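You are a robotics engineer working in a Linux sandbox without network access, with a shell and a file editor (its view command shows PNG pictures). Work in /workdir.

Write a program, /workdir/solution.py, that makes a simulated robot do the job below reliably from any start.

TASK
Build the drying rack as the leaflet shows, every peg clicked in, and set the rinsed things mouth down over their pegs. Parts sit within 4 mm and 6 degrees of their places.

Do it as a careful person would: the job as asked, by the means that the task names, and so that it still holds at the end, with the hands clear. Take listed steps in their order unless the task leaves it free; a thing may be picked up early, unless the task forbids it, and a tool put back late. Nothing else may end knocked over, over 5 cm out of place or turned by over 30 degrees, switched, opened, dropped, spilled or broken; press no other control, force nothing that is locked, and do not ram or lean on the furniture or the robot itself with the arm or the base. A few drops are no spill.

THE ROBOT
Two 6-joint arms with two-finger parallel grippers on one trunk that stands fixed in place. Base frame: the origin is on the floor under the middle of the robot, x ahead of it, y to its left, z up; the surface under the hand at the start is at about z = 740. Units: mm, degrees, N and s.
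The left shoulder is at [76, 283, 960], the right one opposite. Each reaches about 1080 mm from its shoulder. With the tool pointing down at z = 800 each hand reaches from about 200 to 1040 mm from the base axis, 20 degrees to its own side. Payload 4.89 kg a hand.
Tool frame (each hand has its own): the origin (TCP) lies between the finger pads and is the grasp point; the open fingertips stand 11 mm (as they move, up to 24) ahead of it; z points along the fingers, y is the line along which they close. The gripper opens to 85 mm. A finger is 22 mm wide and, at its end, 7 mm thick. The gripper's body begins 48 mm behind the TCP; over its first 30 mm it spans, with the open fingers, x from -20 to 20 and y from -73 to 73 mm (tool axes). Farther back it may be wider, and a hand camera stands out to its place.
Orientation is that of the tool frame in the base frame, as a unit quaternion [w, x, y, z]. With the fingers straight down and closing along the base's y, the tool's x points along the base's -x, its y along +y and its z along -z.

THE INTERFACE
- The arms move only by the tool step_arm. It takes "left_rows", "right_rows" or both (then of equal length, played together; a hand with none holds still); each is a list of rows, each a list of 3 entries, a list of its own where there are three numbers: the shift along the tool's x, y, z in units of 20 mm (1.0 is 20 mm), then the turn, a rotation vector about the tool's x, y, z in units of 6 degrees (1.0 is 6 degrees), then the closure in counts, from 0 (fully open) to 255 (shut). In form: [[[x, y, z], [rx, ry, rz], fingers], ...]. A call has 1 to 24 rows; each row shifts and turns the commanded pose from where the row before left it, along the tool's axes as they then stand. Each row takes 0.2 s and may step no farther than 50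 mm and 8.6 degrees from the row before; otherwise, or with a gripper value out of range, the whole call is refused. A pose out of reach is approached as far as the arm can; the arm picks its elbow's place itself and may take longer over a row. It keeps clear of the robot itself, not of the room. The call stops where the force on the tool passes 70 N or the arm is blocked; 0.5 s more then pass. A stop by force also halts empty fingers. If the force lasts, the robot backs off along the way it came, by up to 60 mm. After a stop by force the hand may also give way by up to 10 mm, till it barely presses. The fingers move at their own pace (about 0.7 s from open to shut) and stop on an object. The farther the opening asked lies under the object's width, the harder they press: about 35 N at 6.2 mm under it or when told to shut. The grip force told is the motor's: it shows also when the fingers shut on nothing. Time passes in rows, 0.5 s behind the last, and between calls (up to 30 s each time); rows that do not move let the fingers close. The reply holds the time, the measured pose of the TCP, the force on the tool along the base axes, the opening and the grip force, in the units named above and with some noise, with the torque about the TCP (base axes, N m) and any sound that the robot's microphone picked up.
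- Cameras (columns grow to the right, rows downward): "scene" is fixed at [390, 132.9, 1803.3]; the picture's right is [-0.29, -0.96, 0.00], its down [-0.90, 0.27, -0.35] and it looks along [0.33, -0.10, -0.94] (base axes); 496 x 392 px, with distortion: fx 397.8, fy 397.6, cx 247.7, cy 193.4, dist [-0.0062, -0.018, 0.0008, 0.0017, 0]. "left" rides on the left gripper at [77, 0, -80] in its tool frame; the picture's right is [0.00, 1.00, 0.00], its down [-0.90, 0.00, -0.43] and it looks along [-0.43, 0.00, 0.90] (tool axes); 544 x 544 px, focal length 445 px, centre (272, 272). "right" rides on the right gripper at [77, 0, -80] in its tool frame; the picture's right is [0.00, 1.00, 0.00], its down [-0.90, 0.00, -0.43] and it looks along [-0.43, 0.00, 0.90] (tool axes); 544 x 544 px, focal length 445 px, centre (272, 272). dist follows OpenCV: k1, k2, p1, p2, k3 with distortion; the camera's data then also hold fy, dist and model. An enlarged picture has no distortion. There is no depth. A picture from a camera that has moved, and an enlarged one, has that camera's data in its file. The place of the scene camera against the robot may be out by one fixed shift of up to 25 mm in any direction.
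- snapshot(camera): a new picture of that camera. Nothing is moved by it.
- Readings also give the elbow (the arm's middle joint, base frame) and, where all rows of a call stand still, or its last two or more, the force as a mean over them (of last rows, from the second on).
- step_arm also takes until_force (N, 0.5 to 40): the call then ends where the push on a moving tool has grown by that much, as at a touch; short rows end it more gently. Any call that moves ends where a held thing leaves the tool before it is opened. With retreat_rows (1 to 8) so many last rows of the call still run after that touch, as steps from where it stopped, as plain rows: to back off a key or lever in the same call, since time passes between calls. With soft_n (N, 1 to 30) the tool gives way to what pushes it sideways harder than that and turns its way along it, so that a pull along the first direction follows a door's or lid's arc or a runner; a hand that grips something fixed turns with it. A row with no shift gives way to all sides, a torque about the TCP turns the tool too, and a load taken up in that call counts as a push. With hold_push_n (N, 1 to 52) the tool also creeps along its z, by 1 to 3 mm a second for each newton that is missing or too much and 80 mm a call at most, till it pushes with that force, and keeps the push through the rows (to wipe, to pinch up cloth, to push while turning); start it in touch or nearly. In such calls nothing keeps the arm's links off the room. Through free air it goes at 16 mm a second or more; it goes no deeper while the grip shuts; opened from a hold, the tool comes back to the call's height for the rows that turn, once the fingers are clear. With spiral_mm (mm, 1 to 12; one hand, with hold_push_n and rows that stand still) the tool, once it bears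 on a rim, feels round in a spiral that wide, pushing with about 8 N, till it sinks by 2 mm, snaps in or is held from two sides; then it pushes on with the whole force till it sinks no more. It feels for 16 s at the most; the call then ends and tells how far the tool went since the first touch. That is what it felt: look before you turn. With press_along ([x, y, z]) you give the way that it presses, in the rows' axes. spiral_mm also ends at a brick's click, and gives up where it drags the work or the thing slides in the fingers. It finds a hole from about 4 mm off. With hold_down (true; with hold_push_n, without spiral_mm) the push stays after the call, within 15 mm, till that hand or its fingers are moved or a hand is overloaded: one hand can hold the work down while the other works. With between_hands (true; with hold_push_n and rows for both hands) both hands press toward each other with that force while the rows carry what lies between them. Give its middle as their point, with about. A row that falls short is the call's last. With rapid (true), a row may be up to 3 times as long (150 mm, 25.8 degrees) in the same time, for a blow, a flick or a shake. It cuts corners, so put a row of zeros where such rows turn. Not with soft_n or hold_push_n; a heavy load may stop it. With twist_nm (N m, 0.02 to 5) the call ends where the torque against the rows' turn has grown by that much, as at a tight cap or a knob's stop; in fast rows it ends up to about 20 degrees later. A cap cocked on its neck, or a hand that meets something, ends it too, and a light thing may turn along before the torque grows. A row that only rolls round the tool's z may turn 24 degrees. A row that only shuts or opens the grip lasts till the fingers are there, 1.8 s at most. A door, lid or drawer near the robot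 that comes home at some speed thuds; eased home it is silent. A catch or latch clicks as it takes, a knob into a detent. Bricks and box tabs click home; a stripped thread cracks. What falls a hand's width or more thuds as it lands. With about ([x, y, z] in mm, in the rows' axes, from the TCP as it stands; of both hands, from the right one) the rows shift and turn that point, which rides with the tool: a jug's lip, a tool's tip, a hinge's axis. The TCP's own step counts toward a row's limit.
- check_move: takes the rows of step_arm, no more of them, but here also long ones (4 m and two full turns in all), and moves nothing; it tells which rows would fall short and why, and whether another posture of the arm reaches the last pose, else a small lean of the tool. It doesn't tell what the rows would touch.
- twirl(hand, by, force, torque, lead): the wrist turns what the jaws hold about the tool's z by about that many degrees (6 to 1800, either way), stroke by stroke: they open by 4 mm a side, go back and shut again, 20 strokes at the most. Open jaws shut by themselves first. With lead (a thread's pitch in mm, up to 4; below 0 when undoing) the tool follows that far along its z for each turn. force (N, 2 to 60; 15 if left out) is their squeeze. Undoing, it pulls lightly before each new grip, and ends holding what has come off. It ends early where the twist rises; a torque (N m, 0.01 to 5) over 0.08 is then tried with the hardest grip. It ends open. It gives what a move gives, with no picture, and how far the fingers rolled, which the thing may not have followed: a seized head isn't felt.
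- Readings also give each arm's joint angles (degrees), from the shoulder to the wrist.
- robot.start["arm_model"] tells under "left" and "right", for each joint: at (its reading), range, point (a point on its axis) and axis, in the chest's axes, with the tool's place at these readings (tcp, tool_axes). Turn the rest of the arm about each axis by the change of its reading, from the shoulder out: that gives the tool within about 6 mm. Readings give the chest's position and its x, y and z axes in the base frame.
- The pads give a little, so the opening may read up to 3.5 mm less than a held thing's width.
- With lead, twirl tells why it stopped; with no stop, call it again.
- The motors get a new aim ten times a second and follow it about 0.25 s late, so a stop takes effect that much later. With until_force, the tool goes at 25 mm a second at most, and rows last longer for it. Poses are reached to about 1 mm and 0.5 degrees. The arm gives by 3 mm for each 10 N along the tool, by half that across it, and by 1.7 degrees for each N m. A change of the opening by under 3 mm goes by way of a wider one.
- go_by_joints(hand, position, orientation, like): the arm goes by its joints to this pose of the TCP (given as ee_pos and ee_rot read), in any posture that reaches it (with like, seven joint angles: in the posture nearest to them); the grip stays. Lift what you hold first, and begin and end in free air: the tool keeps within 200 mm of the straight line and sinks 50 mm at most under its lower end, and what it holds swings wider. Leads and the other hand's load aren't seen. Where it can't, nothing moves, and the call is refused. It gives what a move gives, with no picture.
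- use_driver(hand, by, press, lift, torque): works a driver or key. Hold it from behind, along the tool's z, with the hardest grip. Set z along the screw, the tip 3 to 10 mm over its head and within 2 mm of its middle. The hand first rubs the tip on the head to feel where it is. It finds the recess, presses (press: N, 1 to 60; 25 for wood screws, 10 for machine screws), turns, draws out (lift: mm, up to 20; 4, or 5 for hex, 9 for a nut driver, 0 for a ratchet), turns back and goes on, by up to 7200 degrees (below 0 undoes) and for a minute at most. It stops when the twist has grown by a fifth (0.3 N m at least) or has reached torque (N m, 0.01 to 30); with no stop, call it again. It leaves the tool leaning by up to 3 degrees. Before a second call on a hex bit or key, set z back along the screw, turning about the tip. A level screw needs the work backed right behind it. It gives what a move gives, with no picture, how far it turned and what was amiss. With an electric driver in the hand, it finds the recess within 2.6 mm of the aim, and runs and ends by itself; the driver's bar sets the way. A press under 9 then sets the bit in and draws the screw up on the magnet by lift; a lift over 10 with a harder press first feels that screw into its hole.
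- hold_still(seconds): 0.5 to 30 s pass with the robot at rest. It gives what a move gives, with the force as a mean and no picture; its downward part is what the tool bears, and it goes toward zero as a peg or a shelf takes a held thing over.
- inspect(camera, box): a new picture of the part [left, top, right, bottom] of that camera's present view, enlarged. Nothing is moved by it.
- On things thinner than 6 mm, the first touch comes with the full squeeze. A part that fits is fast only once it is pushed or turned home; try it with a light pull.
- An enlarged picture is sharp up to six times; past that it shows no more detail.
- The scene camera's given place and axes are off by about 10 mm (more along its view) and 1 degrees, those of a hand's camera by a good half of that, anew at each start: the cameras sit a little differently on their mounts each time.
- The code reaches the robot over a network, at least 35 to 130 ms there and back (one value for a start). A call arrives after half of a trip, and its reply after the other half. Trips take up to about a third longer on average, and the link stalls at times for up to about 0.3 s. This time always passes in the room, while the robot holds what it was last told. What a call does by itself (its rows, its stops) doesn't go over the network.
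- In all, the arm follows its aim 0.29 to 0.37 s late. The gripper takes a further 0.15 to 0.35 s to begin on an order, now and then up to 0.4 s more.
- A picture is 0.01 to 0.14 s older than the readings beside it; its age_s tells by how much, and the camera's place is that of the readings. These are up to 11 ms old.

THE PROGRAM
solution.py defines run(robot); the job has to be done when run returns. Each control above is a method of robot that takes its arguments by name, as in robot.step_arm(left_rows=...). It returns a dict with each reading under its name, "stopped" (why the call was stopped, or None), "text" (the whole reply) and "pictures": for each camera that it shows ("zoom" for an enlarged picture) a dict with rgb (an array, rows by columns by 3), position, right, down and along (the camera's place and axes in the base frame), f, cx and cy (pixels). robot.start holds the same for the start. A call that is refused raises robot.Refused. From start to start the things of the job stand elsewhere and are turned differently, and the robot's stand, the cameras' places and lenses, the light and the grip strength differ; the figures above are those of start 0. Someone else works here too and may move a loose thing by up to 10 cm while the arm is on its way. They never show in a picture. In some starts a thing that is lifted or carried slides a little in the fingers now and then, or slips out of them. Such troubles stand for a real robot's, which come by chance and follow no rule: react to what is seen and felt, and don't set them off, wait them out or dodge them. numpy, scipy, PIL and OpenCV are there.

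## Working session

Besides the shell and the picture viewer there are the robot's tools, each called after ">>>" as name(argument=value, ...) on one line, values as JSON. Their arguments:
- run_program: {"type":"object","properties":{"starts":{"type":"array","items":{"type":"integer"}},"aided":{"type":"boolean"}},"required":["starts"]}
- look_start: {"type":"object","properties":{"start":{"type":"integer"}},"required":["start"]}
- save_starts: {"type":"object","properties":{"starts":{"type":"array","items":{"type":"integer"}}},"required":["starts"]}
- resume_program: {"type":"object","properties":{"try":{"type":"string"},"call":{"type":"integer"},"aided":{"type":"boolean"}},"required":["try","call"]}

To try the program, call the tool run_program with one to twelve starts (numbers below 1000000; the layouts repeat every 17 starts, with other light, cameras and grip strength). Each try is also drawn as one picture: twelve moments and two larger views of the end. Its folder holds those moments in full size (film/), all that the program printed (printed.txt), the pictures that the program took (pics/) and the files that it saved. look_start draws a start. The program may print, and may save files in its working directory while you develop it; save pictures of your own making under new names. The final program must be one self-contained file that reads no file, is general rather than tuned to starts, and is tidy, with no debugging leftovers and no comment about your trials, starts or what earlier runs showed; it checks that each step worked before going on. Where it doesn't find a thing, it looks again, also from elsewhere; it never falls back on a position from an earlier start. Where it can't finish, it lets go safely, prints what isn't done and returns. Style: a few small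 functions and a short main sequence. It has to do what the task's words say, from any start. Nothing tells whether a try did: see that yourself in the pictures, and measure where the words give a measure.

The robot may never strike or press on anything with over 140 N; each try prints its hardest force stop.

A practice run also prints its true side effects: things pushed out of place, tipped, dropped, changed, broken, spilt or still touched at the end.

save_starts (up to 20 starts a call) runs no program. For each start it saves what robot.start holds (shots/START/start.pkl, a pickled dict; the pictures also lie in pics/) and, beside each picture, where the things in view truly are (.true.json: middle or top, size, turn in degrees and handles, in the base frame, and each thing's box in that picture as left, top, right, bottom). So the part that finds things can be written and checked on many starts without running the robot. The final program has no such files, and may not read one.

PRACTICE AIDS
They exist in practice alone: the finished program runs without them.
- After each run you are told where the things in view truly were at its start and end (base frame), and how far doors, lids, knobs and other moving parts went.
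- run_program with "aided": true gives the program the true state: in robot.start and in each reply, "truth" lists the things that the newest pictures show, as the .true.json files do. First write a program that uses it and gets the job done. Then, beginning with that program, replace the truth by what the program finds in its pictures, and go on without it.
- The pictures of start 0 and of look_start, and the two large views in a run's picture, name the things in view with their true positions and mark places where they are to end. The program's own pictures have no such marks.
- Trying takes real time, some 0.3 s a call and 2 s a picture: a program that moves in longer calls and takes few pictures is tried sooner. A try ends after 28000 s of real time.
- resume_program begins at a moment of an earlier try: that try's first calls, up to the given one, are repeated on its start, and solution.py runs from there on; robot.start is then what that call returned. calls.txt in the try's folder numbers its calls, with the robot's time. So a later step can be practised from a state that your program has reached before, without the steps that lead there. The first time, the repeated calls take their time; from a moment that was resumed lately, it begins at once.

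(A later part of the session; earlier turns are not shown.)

View /workdir/v/a.png

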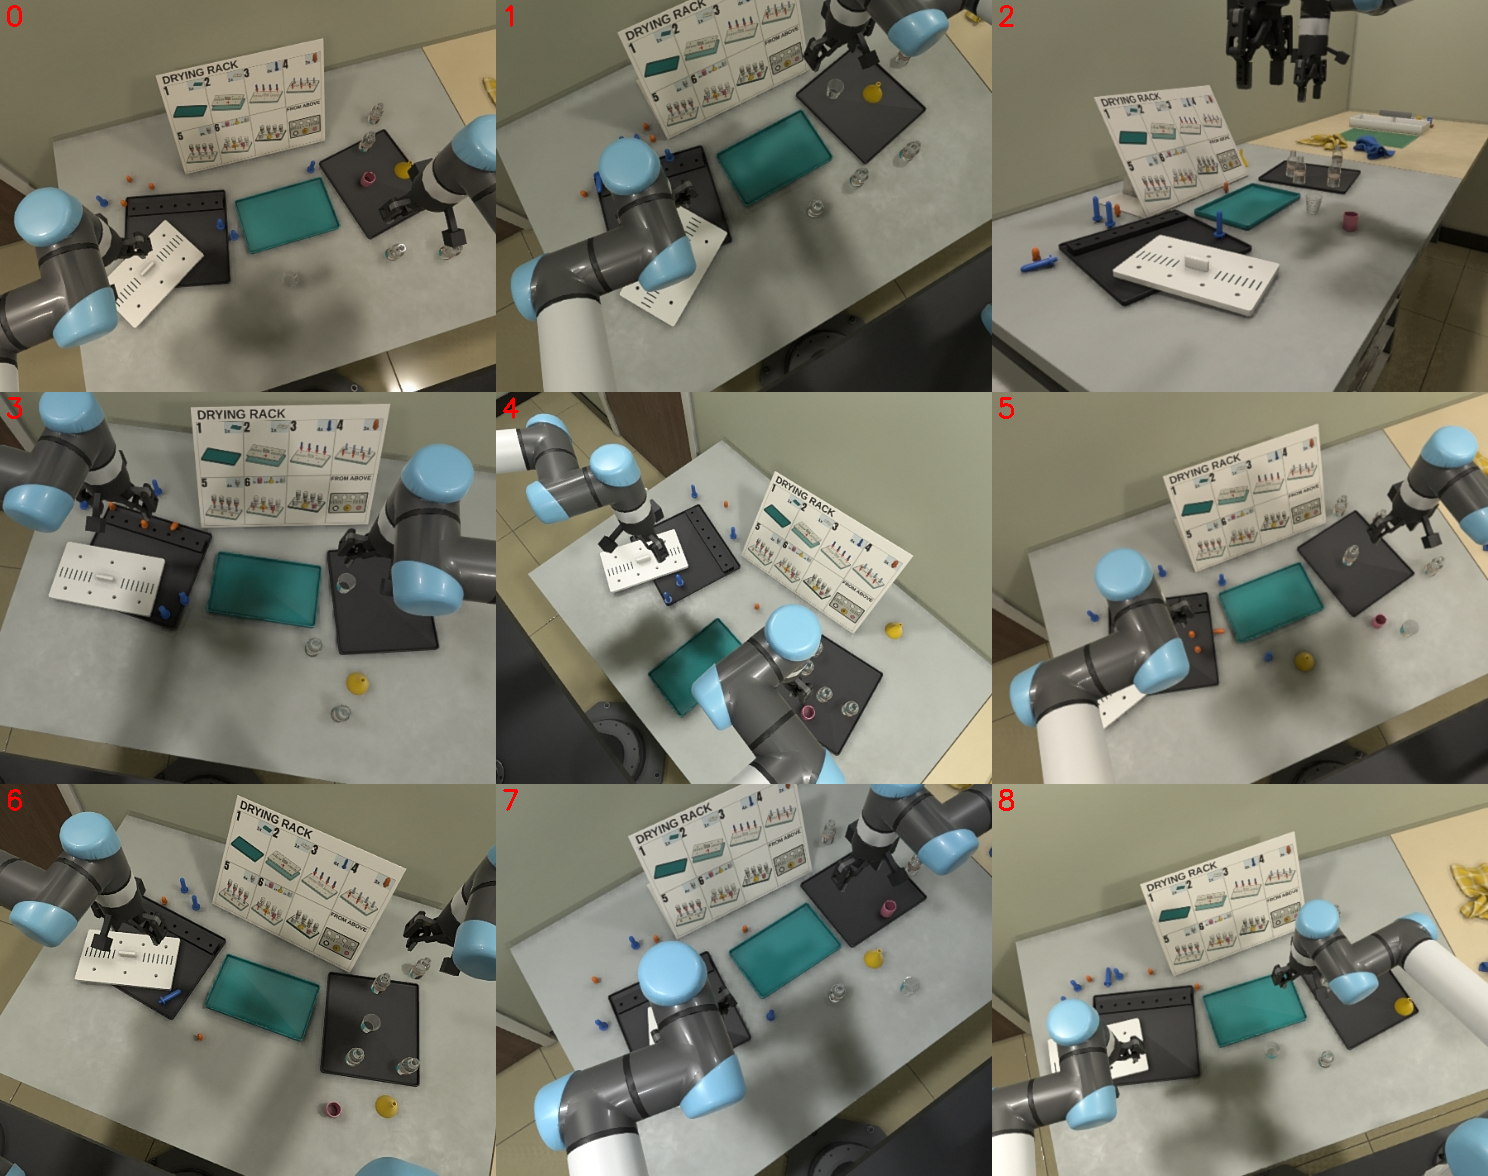

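View /workdir/v/b.png

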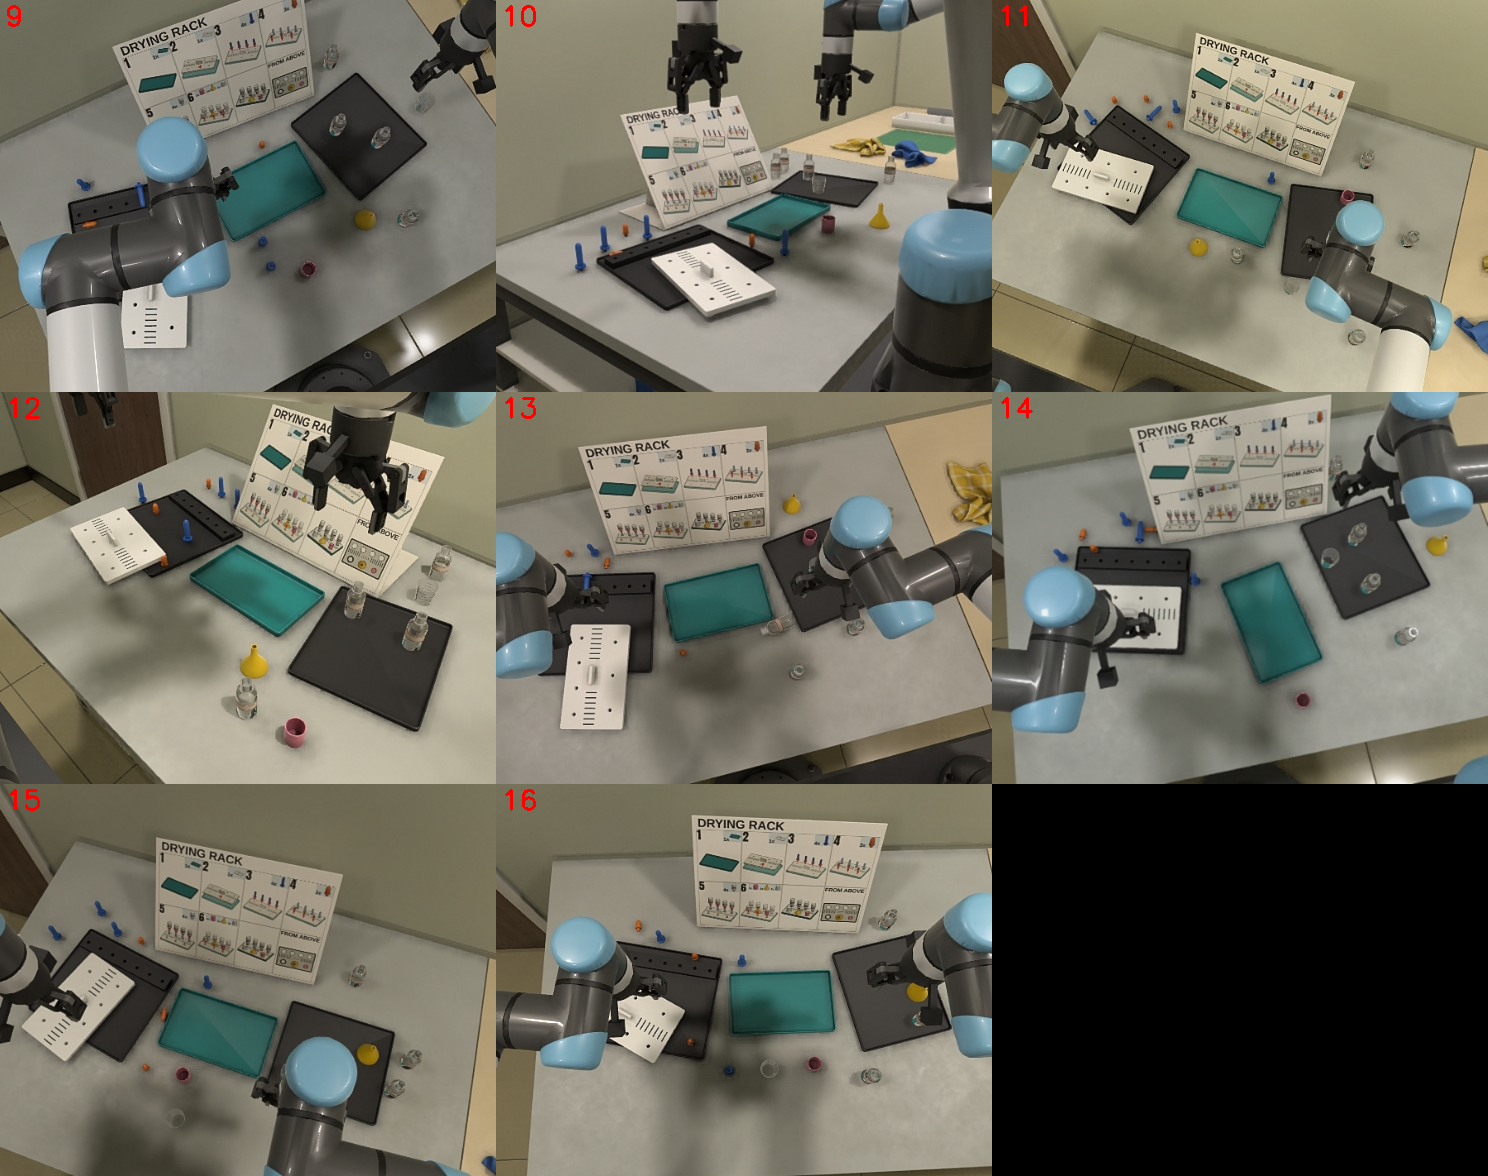

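```bash
cd /workdir; cat > solution.py <<'E'
import numpy as np, cv2
from scipy.spatial.transform import Rotation as Ro
def run(robot):
    print(robot.start.keys())
    print(robot.start.get('truth'))
    r=robot.inspect(camera='scene',box=[150,30,335,180])
    print(r['text'])
    for b in ([160,70,245,125],[235,50,330,115],[170,120,255,175],[245,100,330,160]):
        r=robot.inspect(camera='scene',box=b)
    print({k:v for k,v in r['pictures']['zoom'].items() if k!='rgb'}, r['pictures']['zoom']['rgb'].shape)
    r=robot.step_arm(right_rows=[[[0,0,0],[0,0,0],0]])
    print(r['text']); print(r.keys(), r['pictures'].keys())
    print(robot.check_move(right_rows=[[[-30,0,0],[0,0,0],0]]))
    print([m for m in dir(robot) if not m.startswith('_')])
E
```

```text
(no output)
```

>>> run_program(starts=[0], aided=true)

```text
start 0: the program ran to its end; ended at 1 s after 7 calls; force stops 0; side effects: none; picture: runs/003_start0/film.png
truly, at the start (base frame, mm): drip tray middle [665.0, -38.0, 748.0], turned -90.0 degrees; peg deck middle [615.0, 349.0, 765.0], turned -58.0 degrees; rinsed bottle middle [445.0, -407.0, 780.0], turned -134.0 degrees; rinsed bottle middle [878.0, -382.0, 780.0], turned -49.0 degrees; rinsed bottle middle [483.0, -270.0, 780.0], turned 140.0 degrees; rinsed bottle middle [798.0, -321.0, 784.0], turned 43.0 degrees; measuring cup middle [495.0, 12.0, 761.0], turned -170.0 degrees; yellow funnel middle [696.0, -399.0, 772.0], turned 33.0 degrees; lens pot middle [694.0, -283.0, 762.0], turned -43.0 degrees; tall peg middle [841.0, 439.0, 771.0], turned 168.0 degrees; tall peg middle [684.0, 143.0, 775.0], turned -65.0 degrees; tall peg middle [646.0, 116.0, 771.0], turned -172.0 degrees; tall peg middle [773.0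, -146.0, 771.0], turned 44.0 degrees; short peg middle [850.0, 300.0, 756.0], turned -59.0 degrees; short peg middle [890.0, 357.0, 756.0], turned 41.0 degrees; short peg middle [817.0, 381.0, 768.0], turned 80.0 degrees
truly, at the end (base frame, mm): drip tray middle [665.0, -38.0, 748.0], turned -90.0 degrees; peg deck middle [615.0, 349.0, 765.0], turned -58.0 degrees; rinsed bottle middle [445.0, -407.0, 780.0], turned -134.0 degrees; rinsed bottle middle [878.0, -382.0, 780.0], turned -49.0 degrees; rinsed bottle middle [483.0, -270.0, 780.0], turned 140.0 degrees; rinsed bottle middle [798.0, -321.0, 784.0], turned 43.0 degrees; measuring cup middle [495.0, 12.0, 761.0], turned -170.0 degrees; yellow funnel middle [696.0, -399.0, 772.0], turned 33.0 degrees; lens pot middle [694.0, -283.0, 762.0], turned -43.0 degrees; tall peg middle [841.0, 439.0, 771.0], turned 168.0 degrees; tall peg middle [684.0, 143.0, 775.0], turned -65.0 degrees; tall peg middle [646.0, 116.0, 771.0], turned -172.0 degrees; tall peg middle [773.0, -146.0, 771.0], turned 44.0 degrees; short peg middle [850.0, 300.0, 756.0], turned -59.0 degrees; short peg middle [890.0, 357.0, 756.0], turned 41.0 degrees; short peg middle [817.0, 381.0, 768.0], turned 80.0 degrees
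he last pose from here)', 'right hand would fall short': 'row 1 (row 1: joint 3 at its end (1 is at the shoulder); short by 229.0 mm and 0.0 degrees; no clear posture reaches the last pose from here)', 'truth': [{'name': 'drip tray', 'centre': [665.0, -38.0, 748.0], 'size': [256.0, 156.0, 16.0], 'yaw': -90.0, 'tilt': 0, 'foot_top_z': [740.0, 756.0]}, {'name': 'peg deck', 'centre': [615.0, 349.0, 765.0], 'size': [246.0, 146.0, 38.0], 'yaw': -58.0, 'tilt': 1, 'foot_top_z': [744.0, 786.0]}, {'name': 'rinsed bottle', 'centre': [445.0, -407.0, 780.0], 'size': [34.0, 34.0, 80.0], 'yaw': -134.0, 'tilt': 0, 'foot_top_z': [740.0, 819.0]}, {'name': 'rinsed bottle', 'centre': [878.0, -382.0, 780.0], 'size': [34.0, 34.0, 80.0], 'yaw': -49.0, 'tilt': 0, 'foot_top_z': [740.0, 819.0]}, {'name': 'rinsed bottle', 'centre': [483.0, -270.0, 780.0], 'size': [34.0, 34.0, 80.0], 'yaw': 140.0, 'tilt': 0, 'foot_top_z': [740.0, 819.0]}, {'name': 'rinsed bottle', 'centre': [798.0, -321.0, 784.0], 'size': [34.0, 34.0, 80.0], 'yaw': 43.0, 'tilt': 0, 'foot_top_z': [744.0, 823.0]}, {'name': 'measuring cup', 'centre': [495.0, 12.0, 761.0], 'size': [41.0, 41.0, 42.0], 'yaw': -170.0, 'tilt': 0, 'foot_top_z': [740.0, 782.0]}, {'name': 'yellow funnel', 'centre': [696.0, -399.0, 772.0], 'size': [51.0, 51.0, 56.0], 'yaw': 33.0, 'tilt': 0, 'foot_top_z': [744.0, 800.0]}, {'name': 'lens pot', 'centre': [694.0, -283.0, 762.0], 'size': [32.0, 32.0, 36.0], 'yaw': -43.0, 'tilt': 0, 'foot_top_z': [744.0, 780.0]}, {'name': 'tall peg', 'centre': [841.0, 439.0, 771.0], 'size': [22.0, 22.0, 62.0], 'yaw': 168.0, 'tilt': 0, 'foot_top_z': [740.0, 802.0]}, {'name': 'tall peg', 'centre': [684.0, 143.0, 775.0], 'size': [22.0, 22.0, 62.0], 'yaw': -65.0, 'tilt': 0, 'foot_top_z': [744.0, 806.0]}, {'name': 'tall peg', 'centre':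 [646.0, 116.0, 771.0], 'size': [22.0, 22.0, 62.0], 'yaw': -172.0, 'tilt': 0, 'foot_top_z': [740.0, 802.0]}, {'name': 'tall peg', 'centre': [773.0, -146.0, 771.0], 'size': [22.0, 22.0, 62.0], 'yaw': 44.0, 'tilt': 0, 'foot_top_z': [740.0, 802.0]}, {'name': 'short peg', 'centre': [850.0, 300.0, 756.0], 'size': [15.0, 15.0, 32.0], 'yaw': -59.0, 'tilt': 0, 'foot_top_z': [740.0, 772.0]}, {'name': 'short peg', 'centre': [890.0, 357.0, 756.0], 'size': [15.0, 15.0, 32.0], 'yaw': 41.0, 'tilt': 0, 'foot_top_z': [740.0, 772.0]}, {'name': 'short peg', 'centre': [817.0, 381.0, 768.0], 'size': [15.0, 15.0, 32.0], 'yaw': 80.0, 'tilt': 0, 'foot_top_z': [752.0, 784.0]}], 'pictures': {}}
['Refused', 'start']
```

```bash
cd /workdir; ls -R runs/003_start0; cut -c1-700 runs/003_start0/printed.txt; cat runs/003_start0/calls.txt
```

```text
runs/003_start0:
calls.txt
film
film.png
pics
printed.txt
solution.py

runs/003_start0/film:
00_0s.png
01_0s.png
02_0s.png
03_0s.png
04_0s.png
05_0s.png
06_1s.png
07_1s.png
08_1s.png
09_1s.png
10_1s.png
11_1s.png

runs/003_start0/pics:
000_left.json
000_left.png
000_right.json
000_right.png
000_scene.json
000_scene.png
001_zoom.json
001_zoom.png
002_zoom.json
002_zoom.png
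003_zoom.json
003_zoom.png
004_zoom.json
004_zoom.png
005_zoom.json
005_zoom.png
dict_keys(['stopped', 'text', 't', 'left_ee_pos', 'left_ee_rot', 'left_ft_force', 'left_moment', 'left_finger_gap', 'left_finger_force', 'left_joint angles', 'left_elbow', 'right_ee_pos', 'right_ee_rot', 'right_ft_force', 'right_moment', 'right_finger_gap', 'right_finger_force', 'right_joint angles', 'right_elbow', 'chest position', 'chest axes', 'truth', 'pictures', 'arm_model'])
[{'name': 'drip tray', 'centre': [665.0, -38.0, 748.0], 'size': [256.0, 156.0, 16.0], 'yaw': -90.0, 'tilt': 0, 'foot_top_z': [740.0, 756.0]}, {'name': 'peg deck', 'centre': [615.0, 349.0, 765.0], 'size': [246.0, 146.0, 38.0], 'yaw': -58.0, 'tilt': 1, 'foot_top_z': [744.0, 786.0]}, {'name': 'rinsed bottle', 'centre': [445.0, -407.0, 780.0], 'size': [34.0, 34.0, 80.0], 'yaw': -134.0, 'tilt': 0, 'foot_top_z': [740.0, 819.0]}, {'name': 'rinsed bottle', 'centre': [878.0, -382.0, 780.0], 'size': [34.0, 34.0, 80.0], 'yaw': -49.0, 'tilt': 0, 'foot_top_z': [740.0, 819.0]}, {'name': 'rinsed bottle', 'centre': [483.0, -270.0, 780.0], 'size': [34.0, 34.0, 80.0], 'yaw': 140.0, 'tilt': 0, 'foot_top_z': [7
2.57 times; it has an f, cx and cy of its own
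{'position': array([ 390. ,  132.9, 1803.3]), 'right': array([-0.2875, -0.9578,  0.    ]), 'down': array([-0.898 ,  0.2696, -0.3477]), 'along': array([ 0.333 , -0.1   , -0.9376]), 'f': 2321.6, 'cx': 15.9, 'cy': 564.2, 'age_s': 0.018} (388, 496, 3)
t: 1.2
left_ee_pos: [590.6, 347.9, 1037.8]
left_ee_rot: [0.0, 0.0, 1.0, 0.0]
left_ft_force: [-0.4, 0.1, 0.4]
left_mean force: [0.04, -0.19, -0.18]
left_moment: [0.02, 0.01, -0.01]
left_finger_gap: 85.4
left_finger_force: 0.0
left_joint angles: [-6.7, 5.4, 0.0, 99.8, 105.3, 90.0, -6.7]
left_elbow: [104.2, 417.1, 1384.7]
right_ee_pos: [517.7, -214.9, 1058.8]
right_ee_rot: [0.0, 0.0, 1.0, 0.0]
right_ft_force: [0.1, -0.3, -0.1]
right_mean force: [0.01, 0.07, -0.27]
right_moment: [0.01, 0.01, 0.02]
right_finger_gap: 85.2
right_finger_force: 0.1
right_joint angles: [8.7, 0.1, 0.0, 102.3, 102.4, 90.0, 8.7]
right_elbow: [59.3, -414.8, 1386.4]
right joints allow a turn about the tool's z of: [160.0, -180.0]
chest position: [0.1, -0.0, 959.9]
chest axes: [[1.0, 0.0, 0.0], [0.0, 1.0, 0.0], [0.0, 0.0, 1.0]]
dict_keys(['stopped', 'text', 't', 'left_ee_pos', 'left_ee_rot', 'left_ft_force', 'left_mean force', 'left_moment', 'left_finger_gap', 'left_finger_force', 'left_joint angles', 'left_elbow', 'right_ee_pos', 'right_ee_rot', 'right_ft_force', 'right_mean force', 'right_moment', 'right_finger_gap', 'right_finger_force', 'right_joint angles', 'right_elbow', "right joints allow a turn about the tool's z of", 'chest position', 'chest axes', 'truth', 'pictures']) dict_keys([])
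{'stopped': None, 'text': 'right hand would fall short: row 1 (row 1: joint 3 at its end (1 is at the shoulder); short by 229.0 mm and 0.0 degrees; no clear posture reaches the last pose from here)', 'right hand would fall short': 'row 1 (row 1: joint 3 at its end (1 is at the shoulder); short by 229.0 mm and 0.0 degrees; no clear posture reaches the last pose from here)', 'truth': [{'name': 'drip tray', 'centre': [665.0, -38.0, 748.0], 'size': [256.0, 156.0, 16.0], 'yaw': -90.0, 'tilt': 0, 'foot_top_z': [740.0, 756.0]}, {'name': 'peg deck', 'centre': [615.0, 349.0, 765.0], 'size': [246.0, 146.0, 38.0], 'yaw': -58.0, 'tilt': 1, 'foot_top_z': [744.0, 786.0]}, {'name': 'rinsed bottle', 'centre
['Refused', 'start']
1 0.1 s inspect
2 0.1 s inspect
3 0.2 s inspect
4 0.2 s inspect
5 0.3 s inspect
6 1.2 s step_arm
7 1.2 s check_move
```

View /workdir/runs/003_start0/film.png

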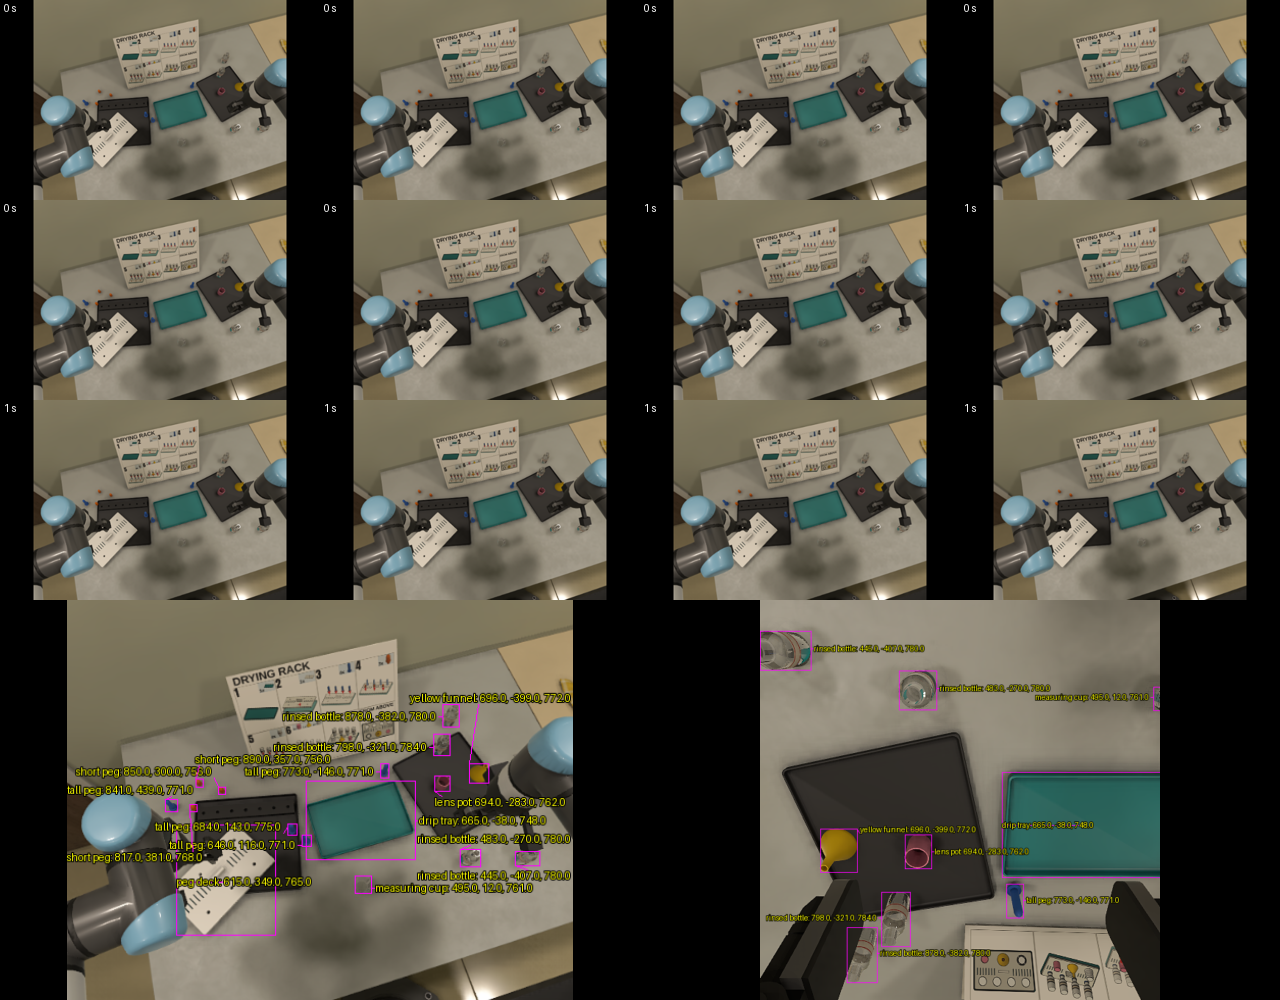

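```bash
cd /workdir; python3 -c "
import cv2,numpy as np
ims=[cv2.imread(f'runs/003_start0/pics/00{i}_zoom.png') for i in range(2,6)]
c=np.zeros((800,1000,3),np.uint8)
for i,im in enumerate(ims):
    c[(i//2)*400:(i//2)*400+im.shape[0],(i%2)*500:(i%2)*500+im.shape[1]]=im
cv2.imwrite('v/a.png',cv2.resize(c,None,fx=1.5,fy=1.5,interpolation=cv2.INTER_CUBIC))"
```

```text
(no output)
```

View /workdir/v/a.png

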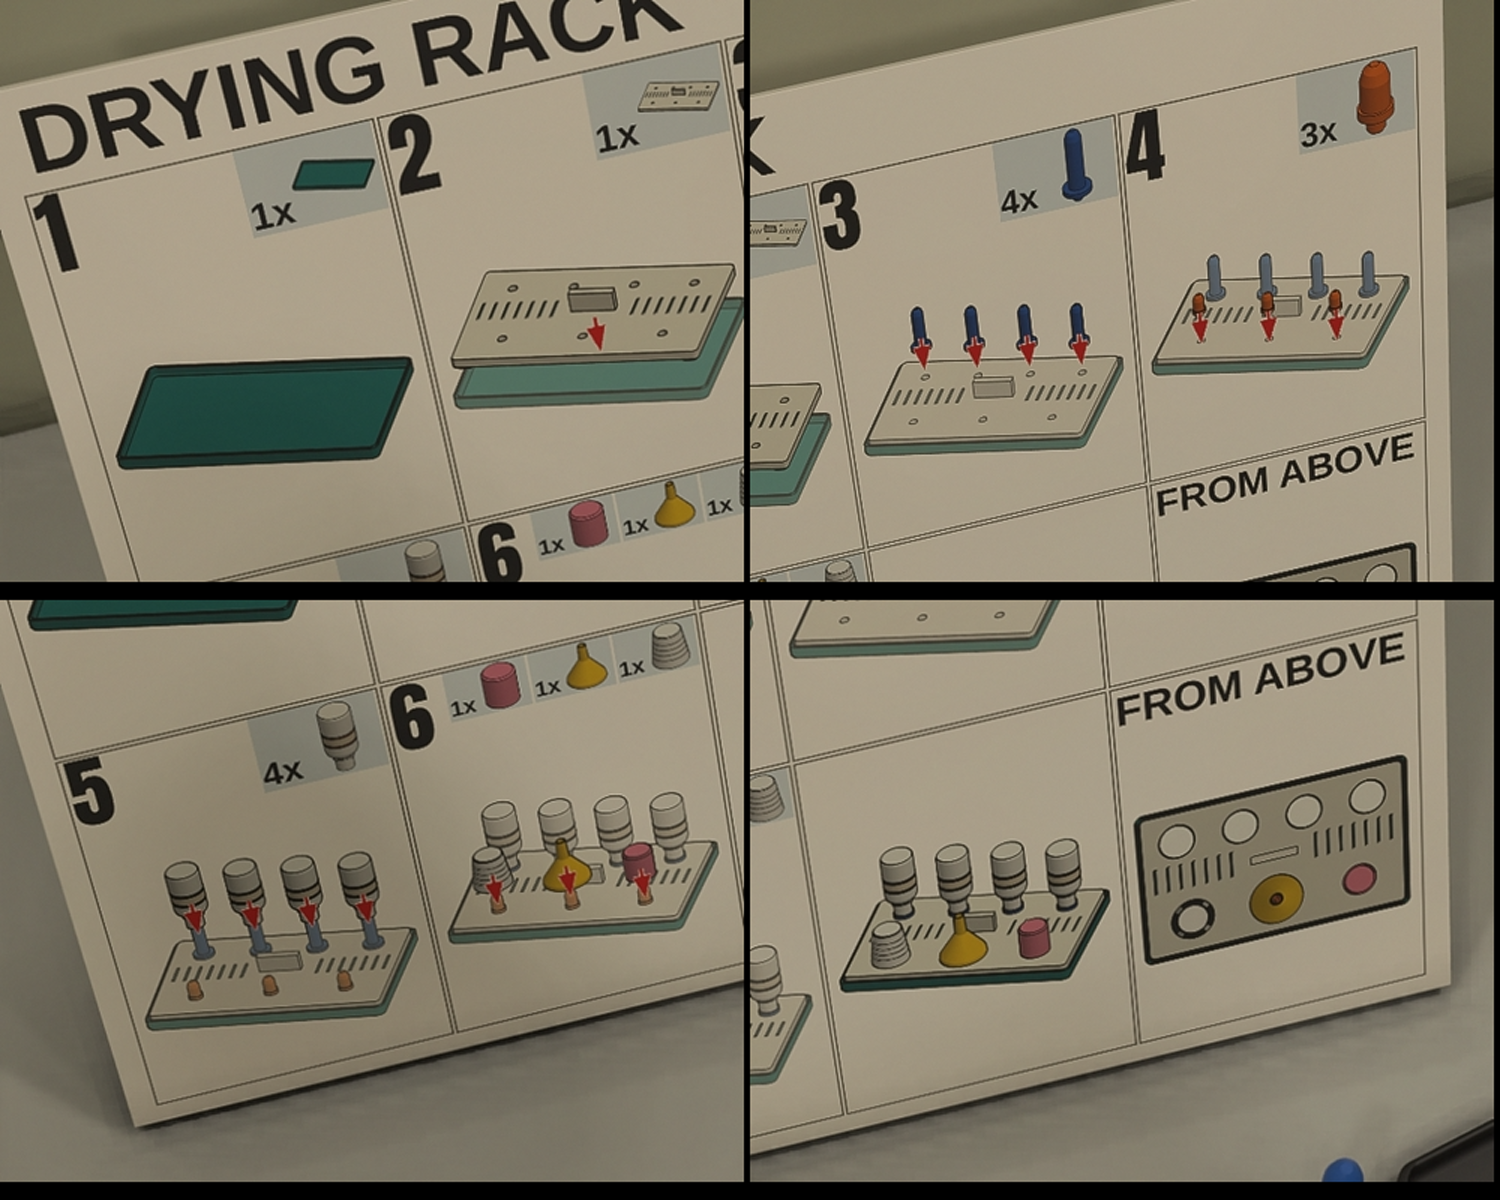

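```bash
cd /workdir; cat > solution.py <<'E'
import numpy as np, cv2
def run(robot):
    c=robot.start['pictures']['scene']
    T=[t for t in robot.start['truth'] if t['name']=='drip tray'][0]
    x,y,_=T['centre']
    if abs(T['yaw']+90)>5: x,y=665,-138
    P=np.array([[x+160,y-220,740],[x+160,y+220,740],[x+300,y-220,960],[x+300,y+220,960]])-c['position']
    u=c['f']*(P@c['right'])/(P@c['along'])+c['cx'];v=c['f']*(P@c['down'])/(P@c['along'])+c['cy']
    robot.inspect(camera='scene',box=[int(max(0,u.min())),int(max(0,v.min())),int(min(495,u.max())),int(min(391,v.max()))])
E
```

```text
(no output)
```

>>> look_start(start=4)

```text
t: 0.0
left_ee_pos: [551.0, 102.0, 1032.9]
left_ee_rot: [0.0, 0.0, 1.0, 0.0]
left_ft_force: [0.1, 0.0, 0.0]
left_moment: [-0.01, 0.01, 0.01]
left_finger_gap: 85.1
left_finger_force: 0.0
left_joint angles: [19.7, 12.3, 0.0, 92.5, 104.8, 90.0, 19.7]
left_elbow: [142.8, 382.7, 1375.7]
right_ee_pos: [554.6, -324.8, 1058.3]
right_ee_rot: [0.0, 0.0, 1.0, 0.0]
right_ft_force: [-0.4, 0.0, 0.0]
right_moment: [0.02, -0.01, 0.01]
right_finger_gap: 85.2
right_finger_force: 0.2
right_joint angles: [-4.5, 0.4, 0.0, 102.1, 102.5, 90.0, -4.6]
right_elbow: [59.6, -412.7, 1384.5]
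chest position: [-0.3, 0.0, 960.0]
chest axes: [[1.0, 0.0004, 0.0], [-0.0004, 1.0, 0.0], [0.0, 0.0, 1.0]]
pictures: runs/004_start4/pics/000_scene.png, runs/004_start4/pics/000_right.png, runs/004_start4/pics/000_left.png
```

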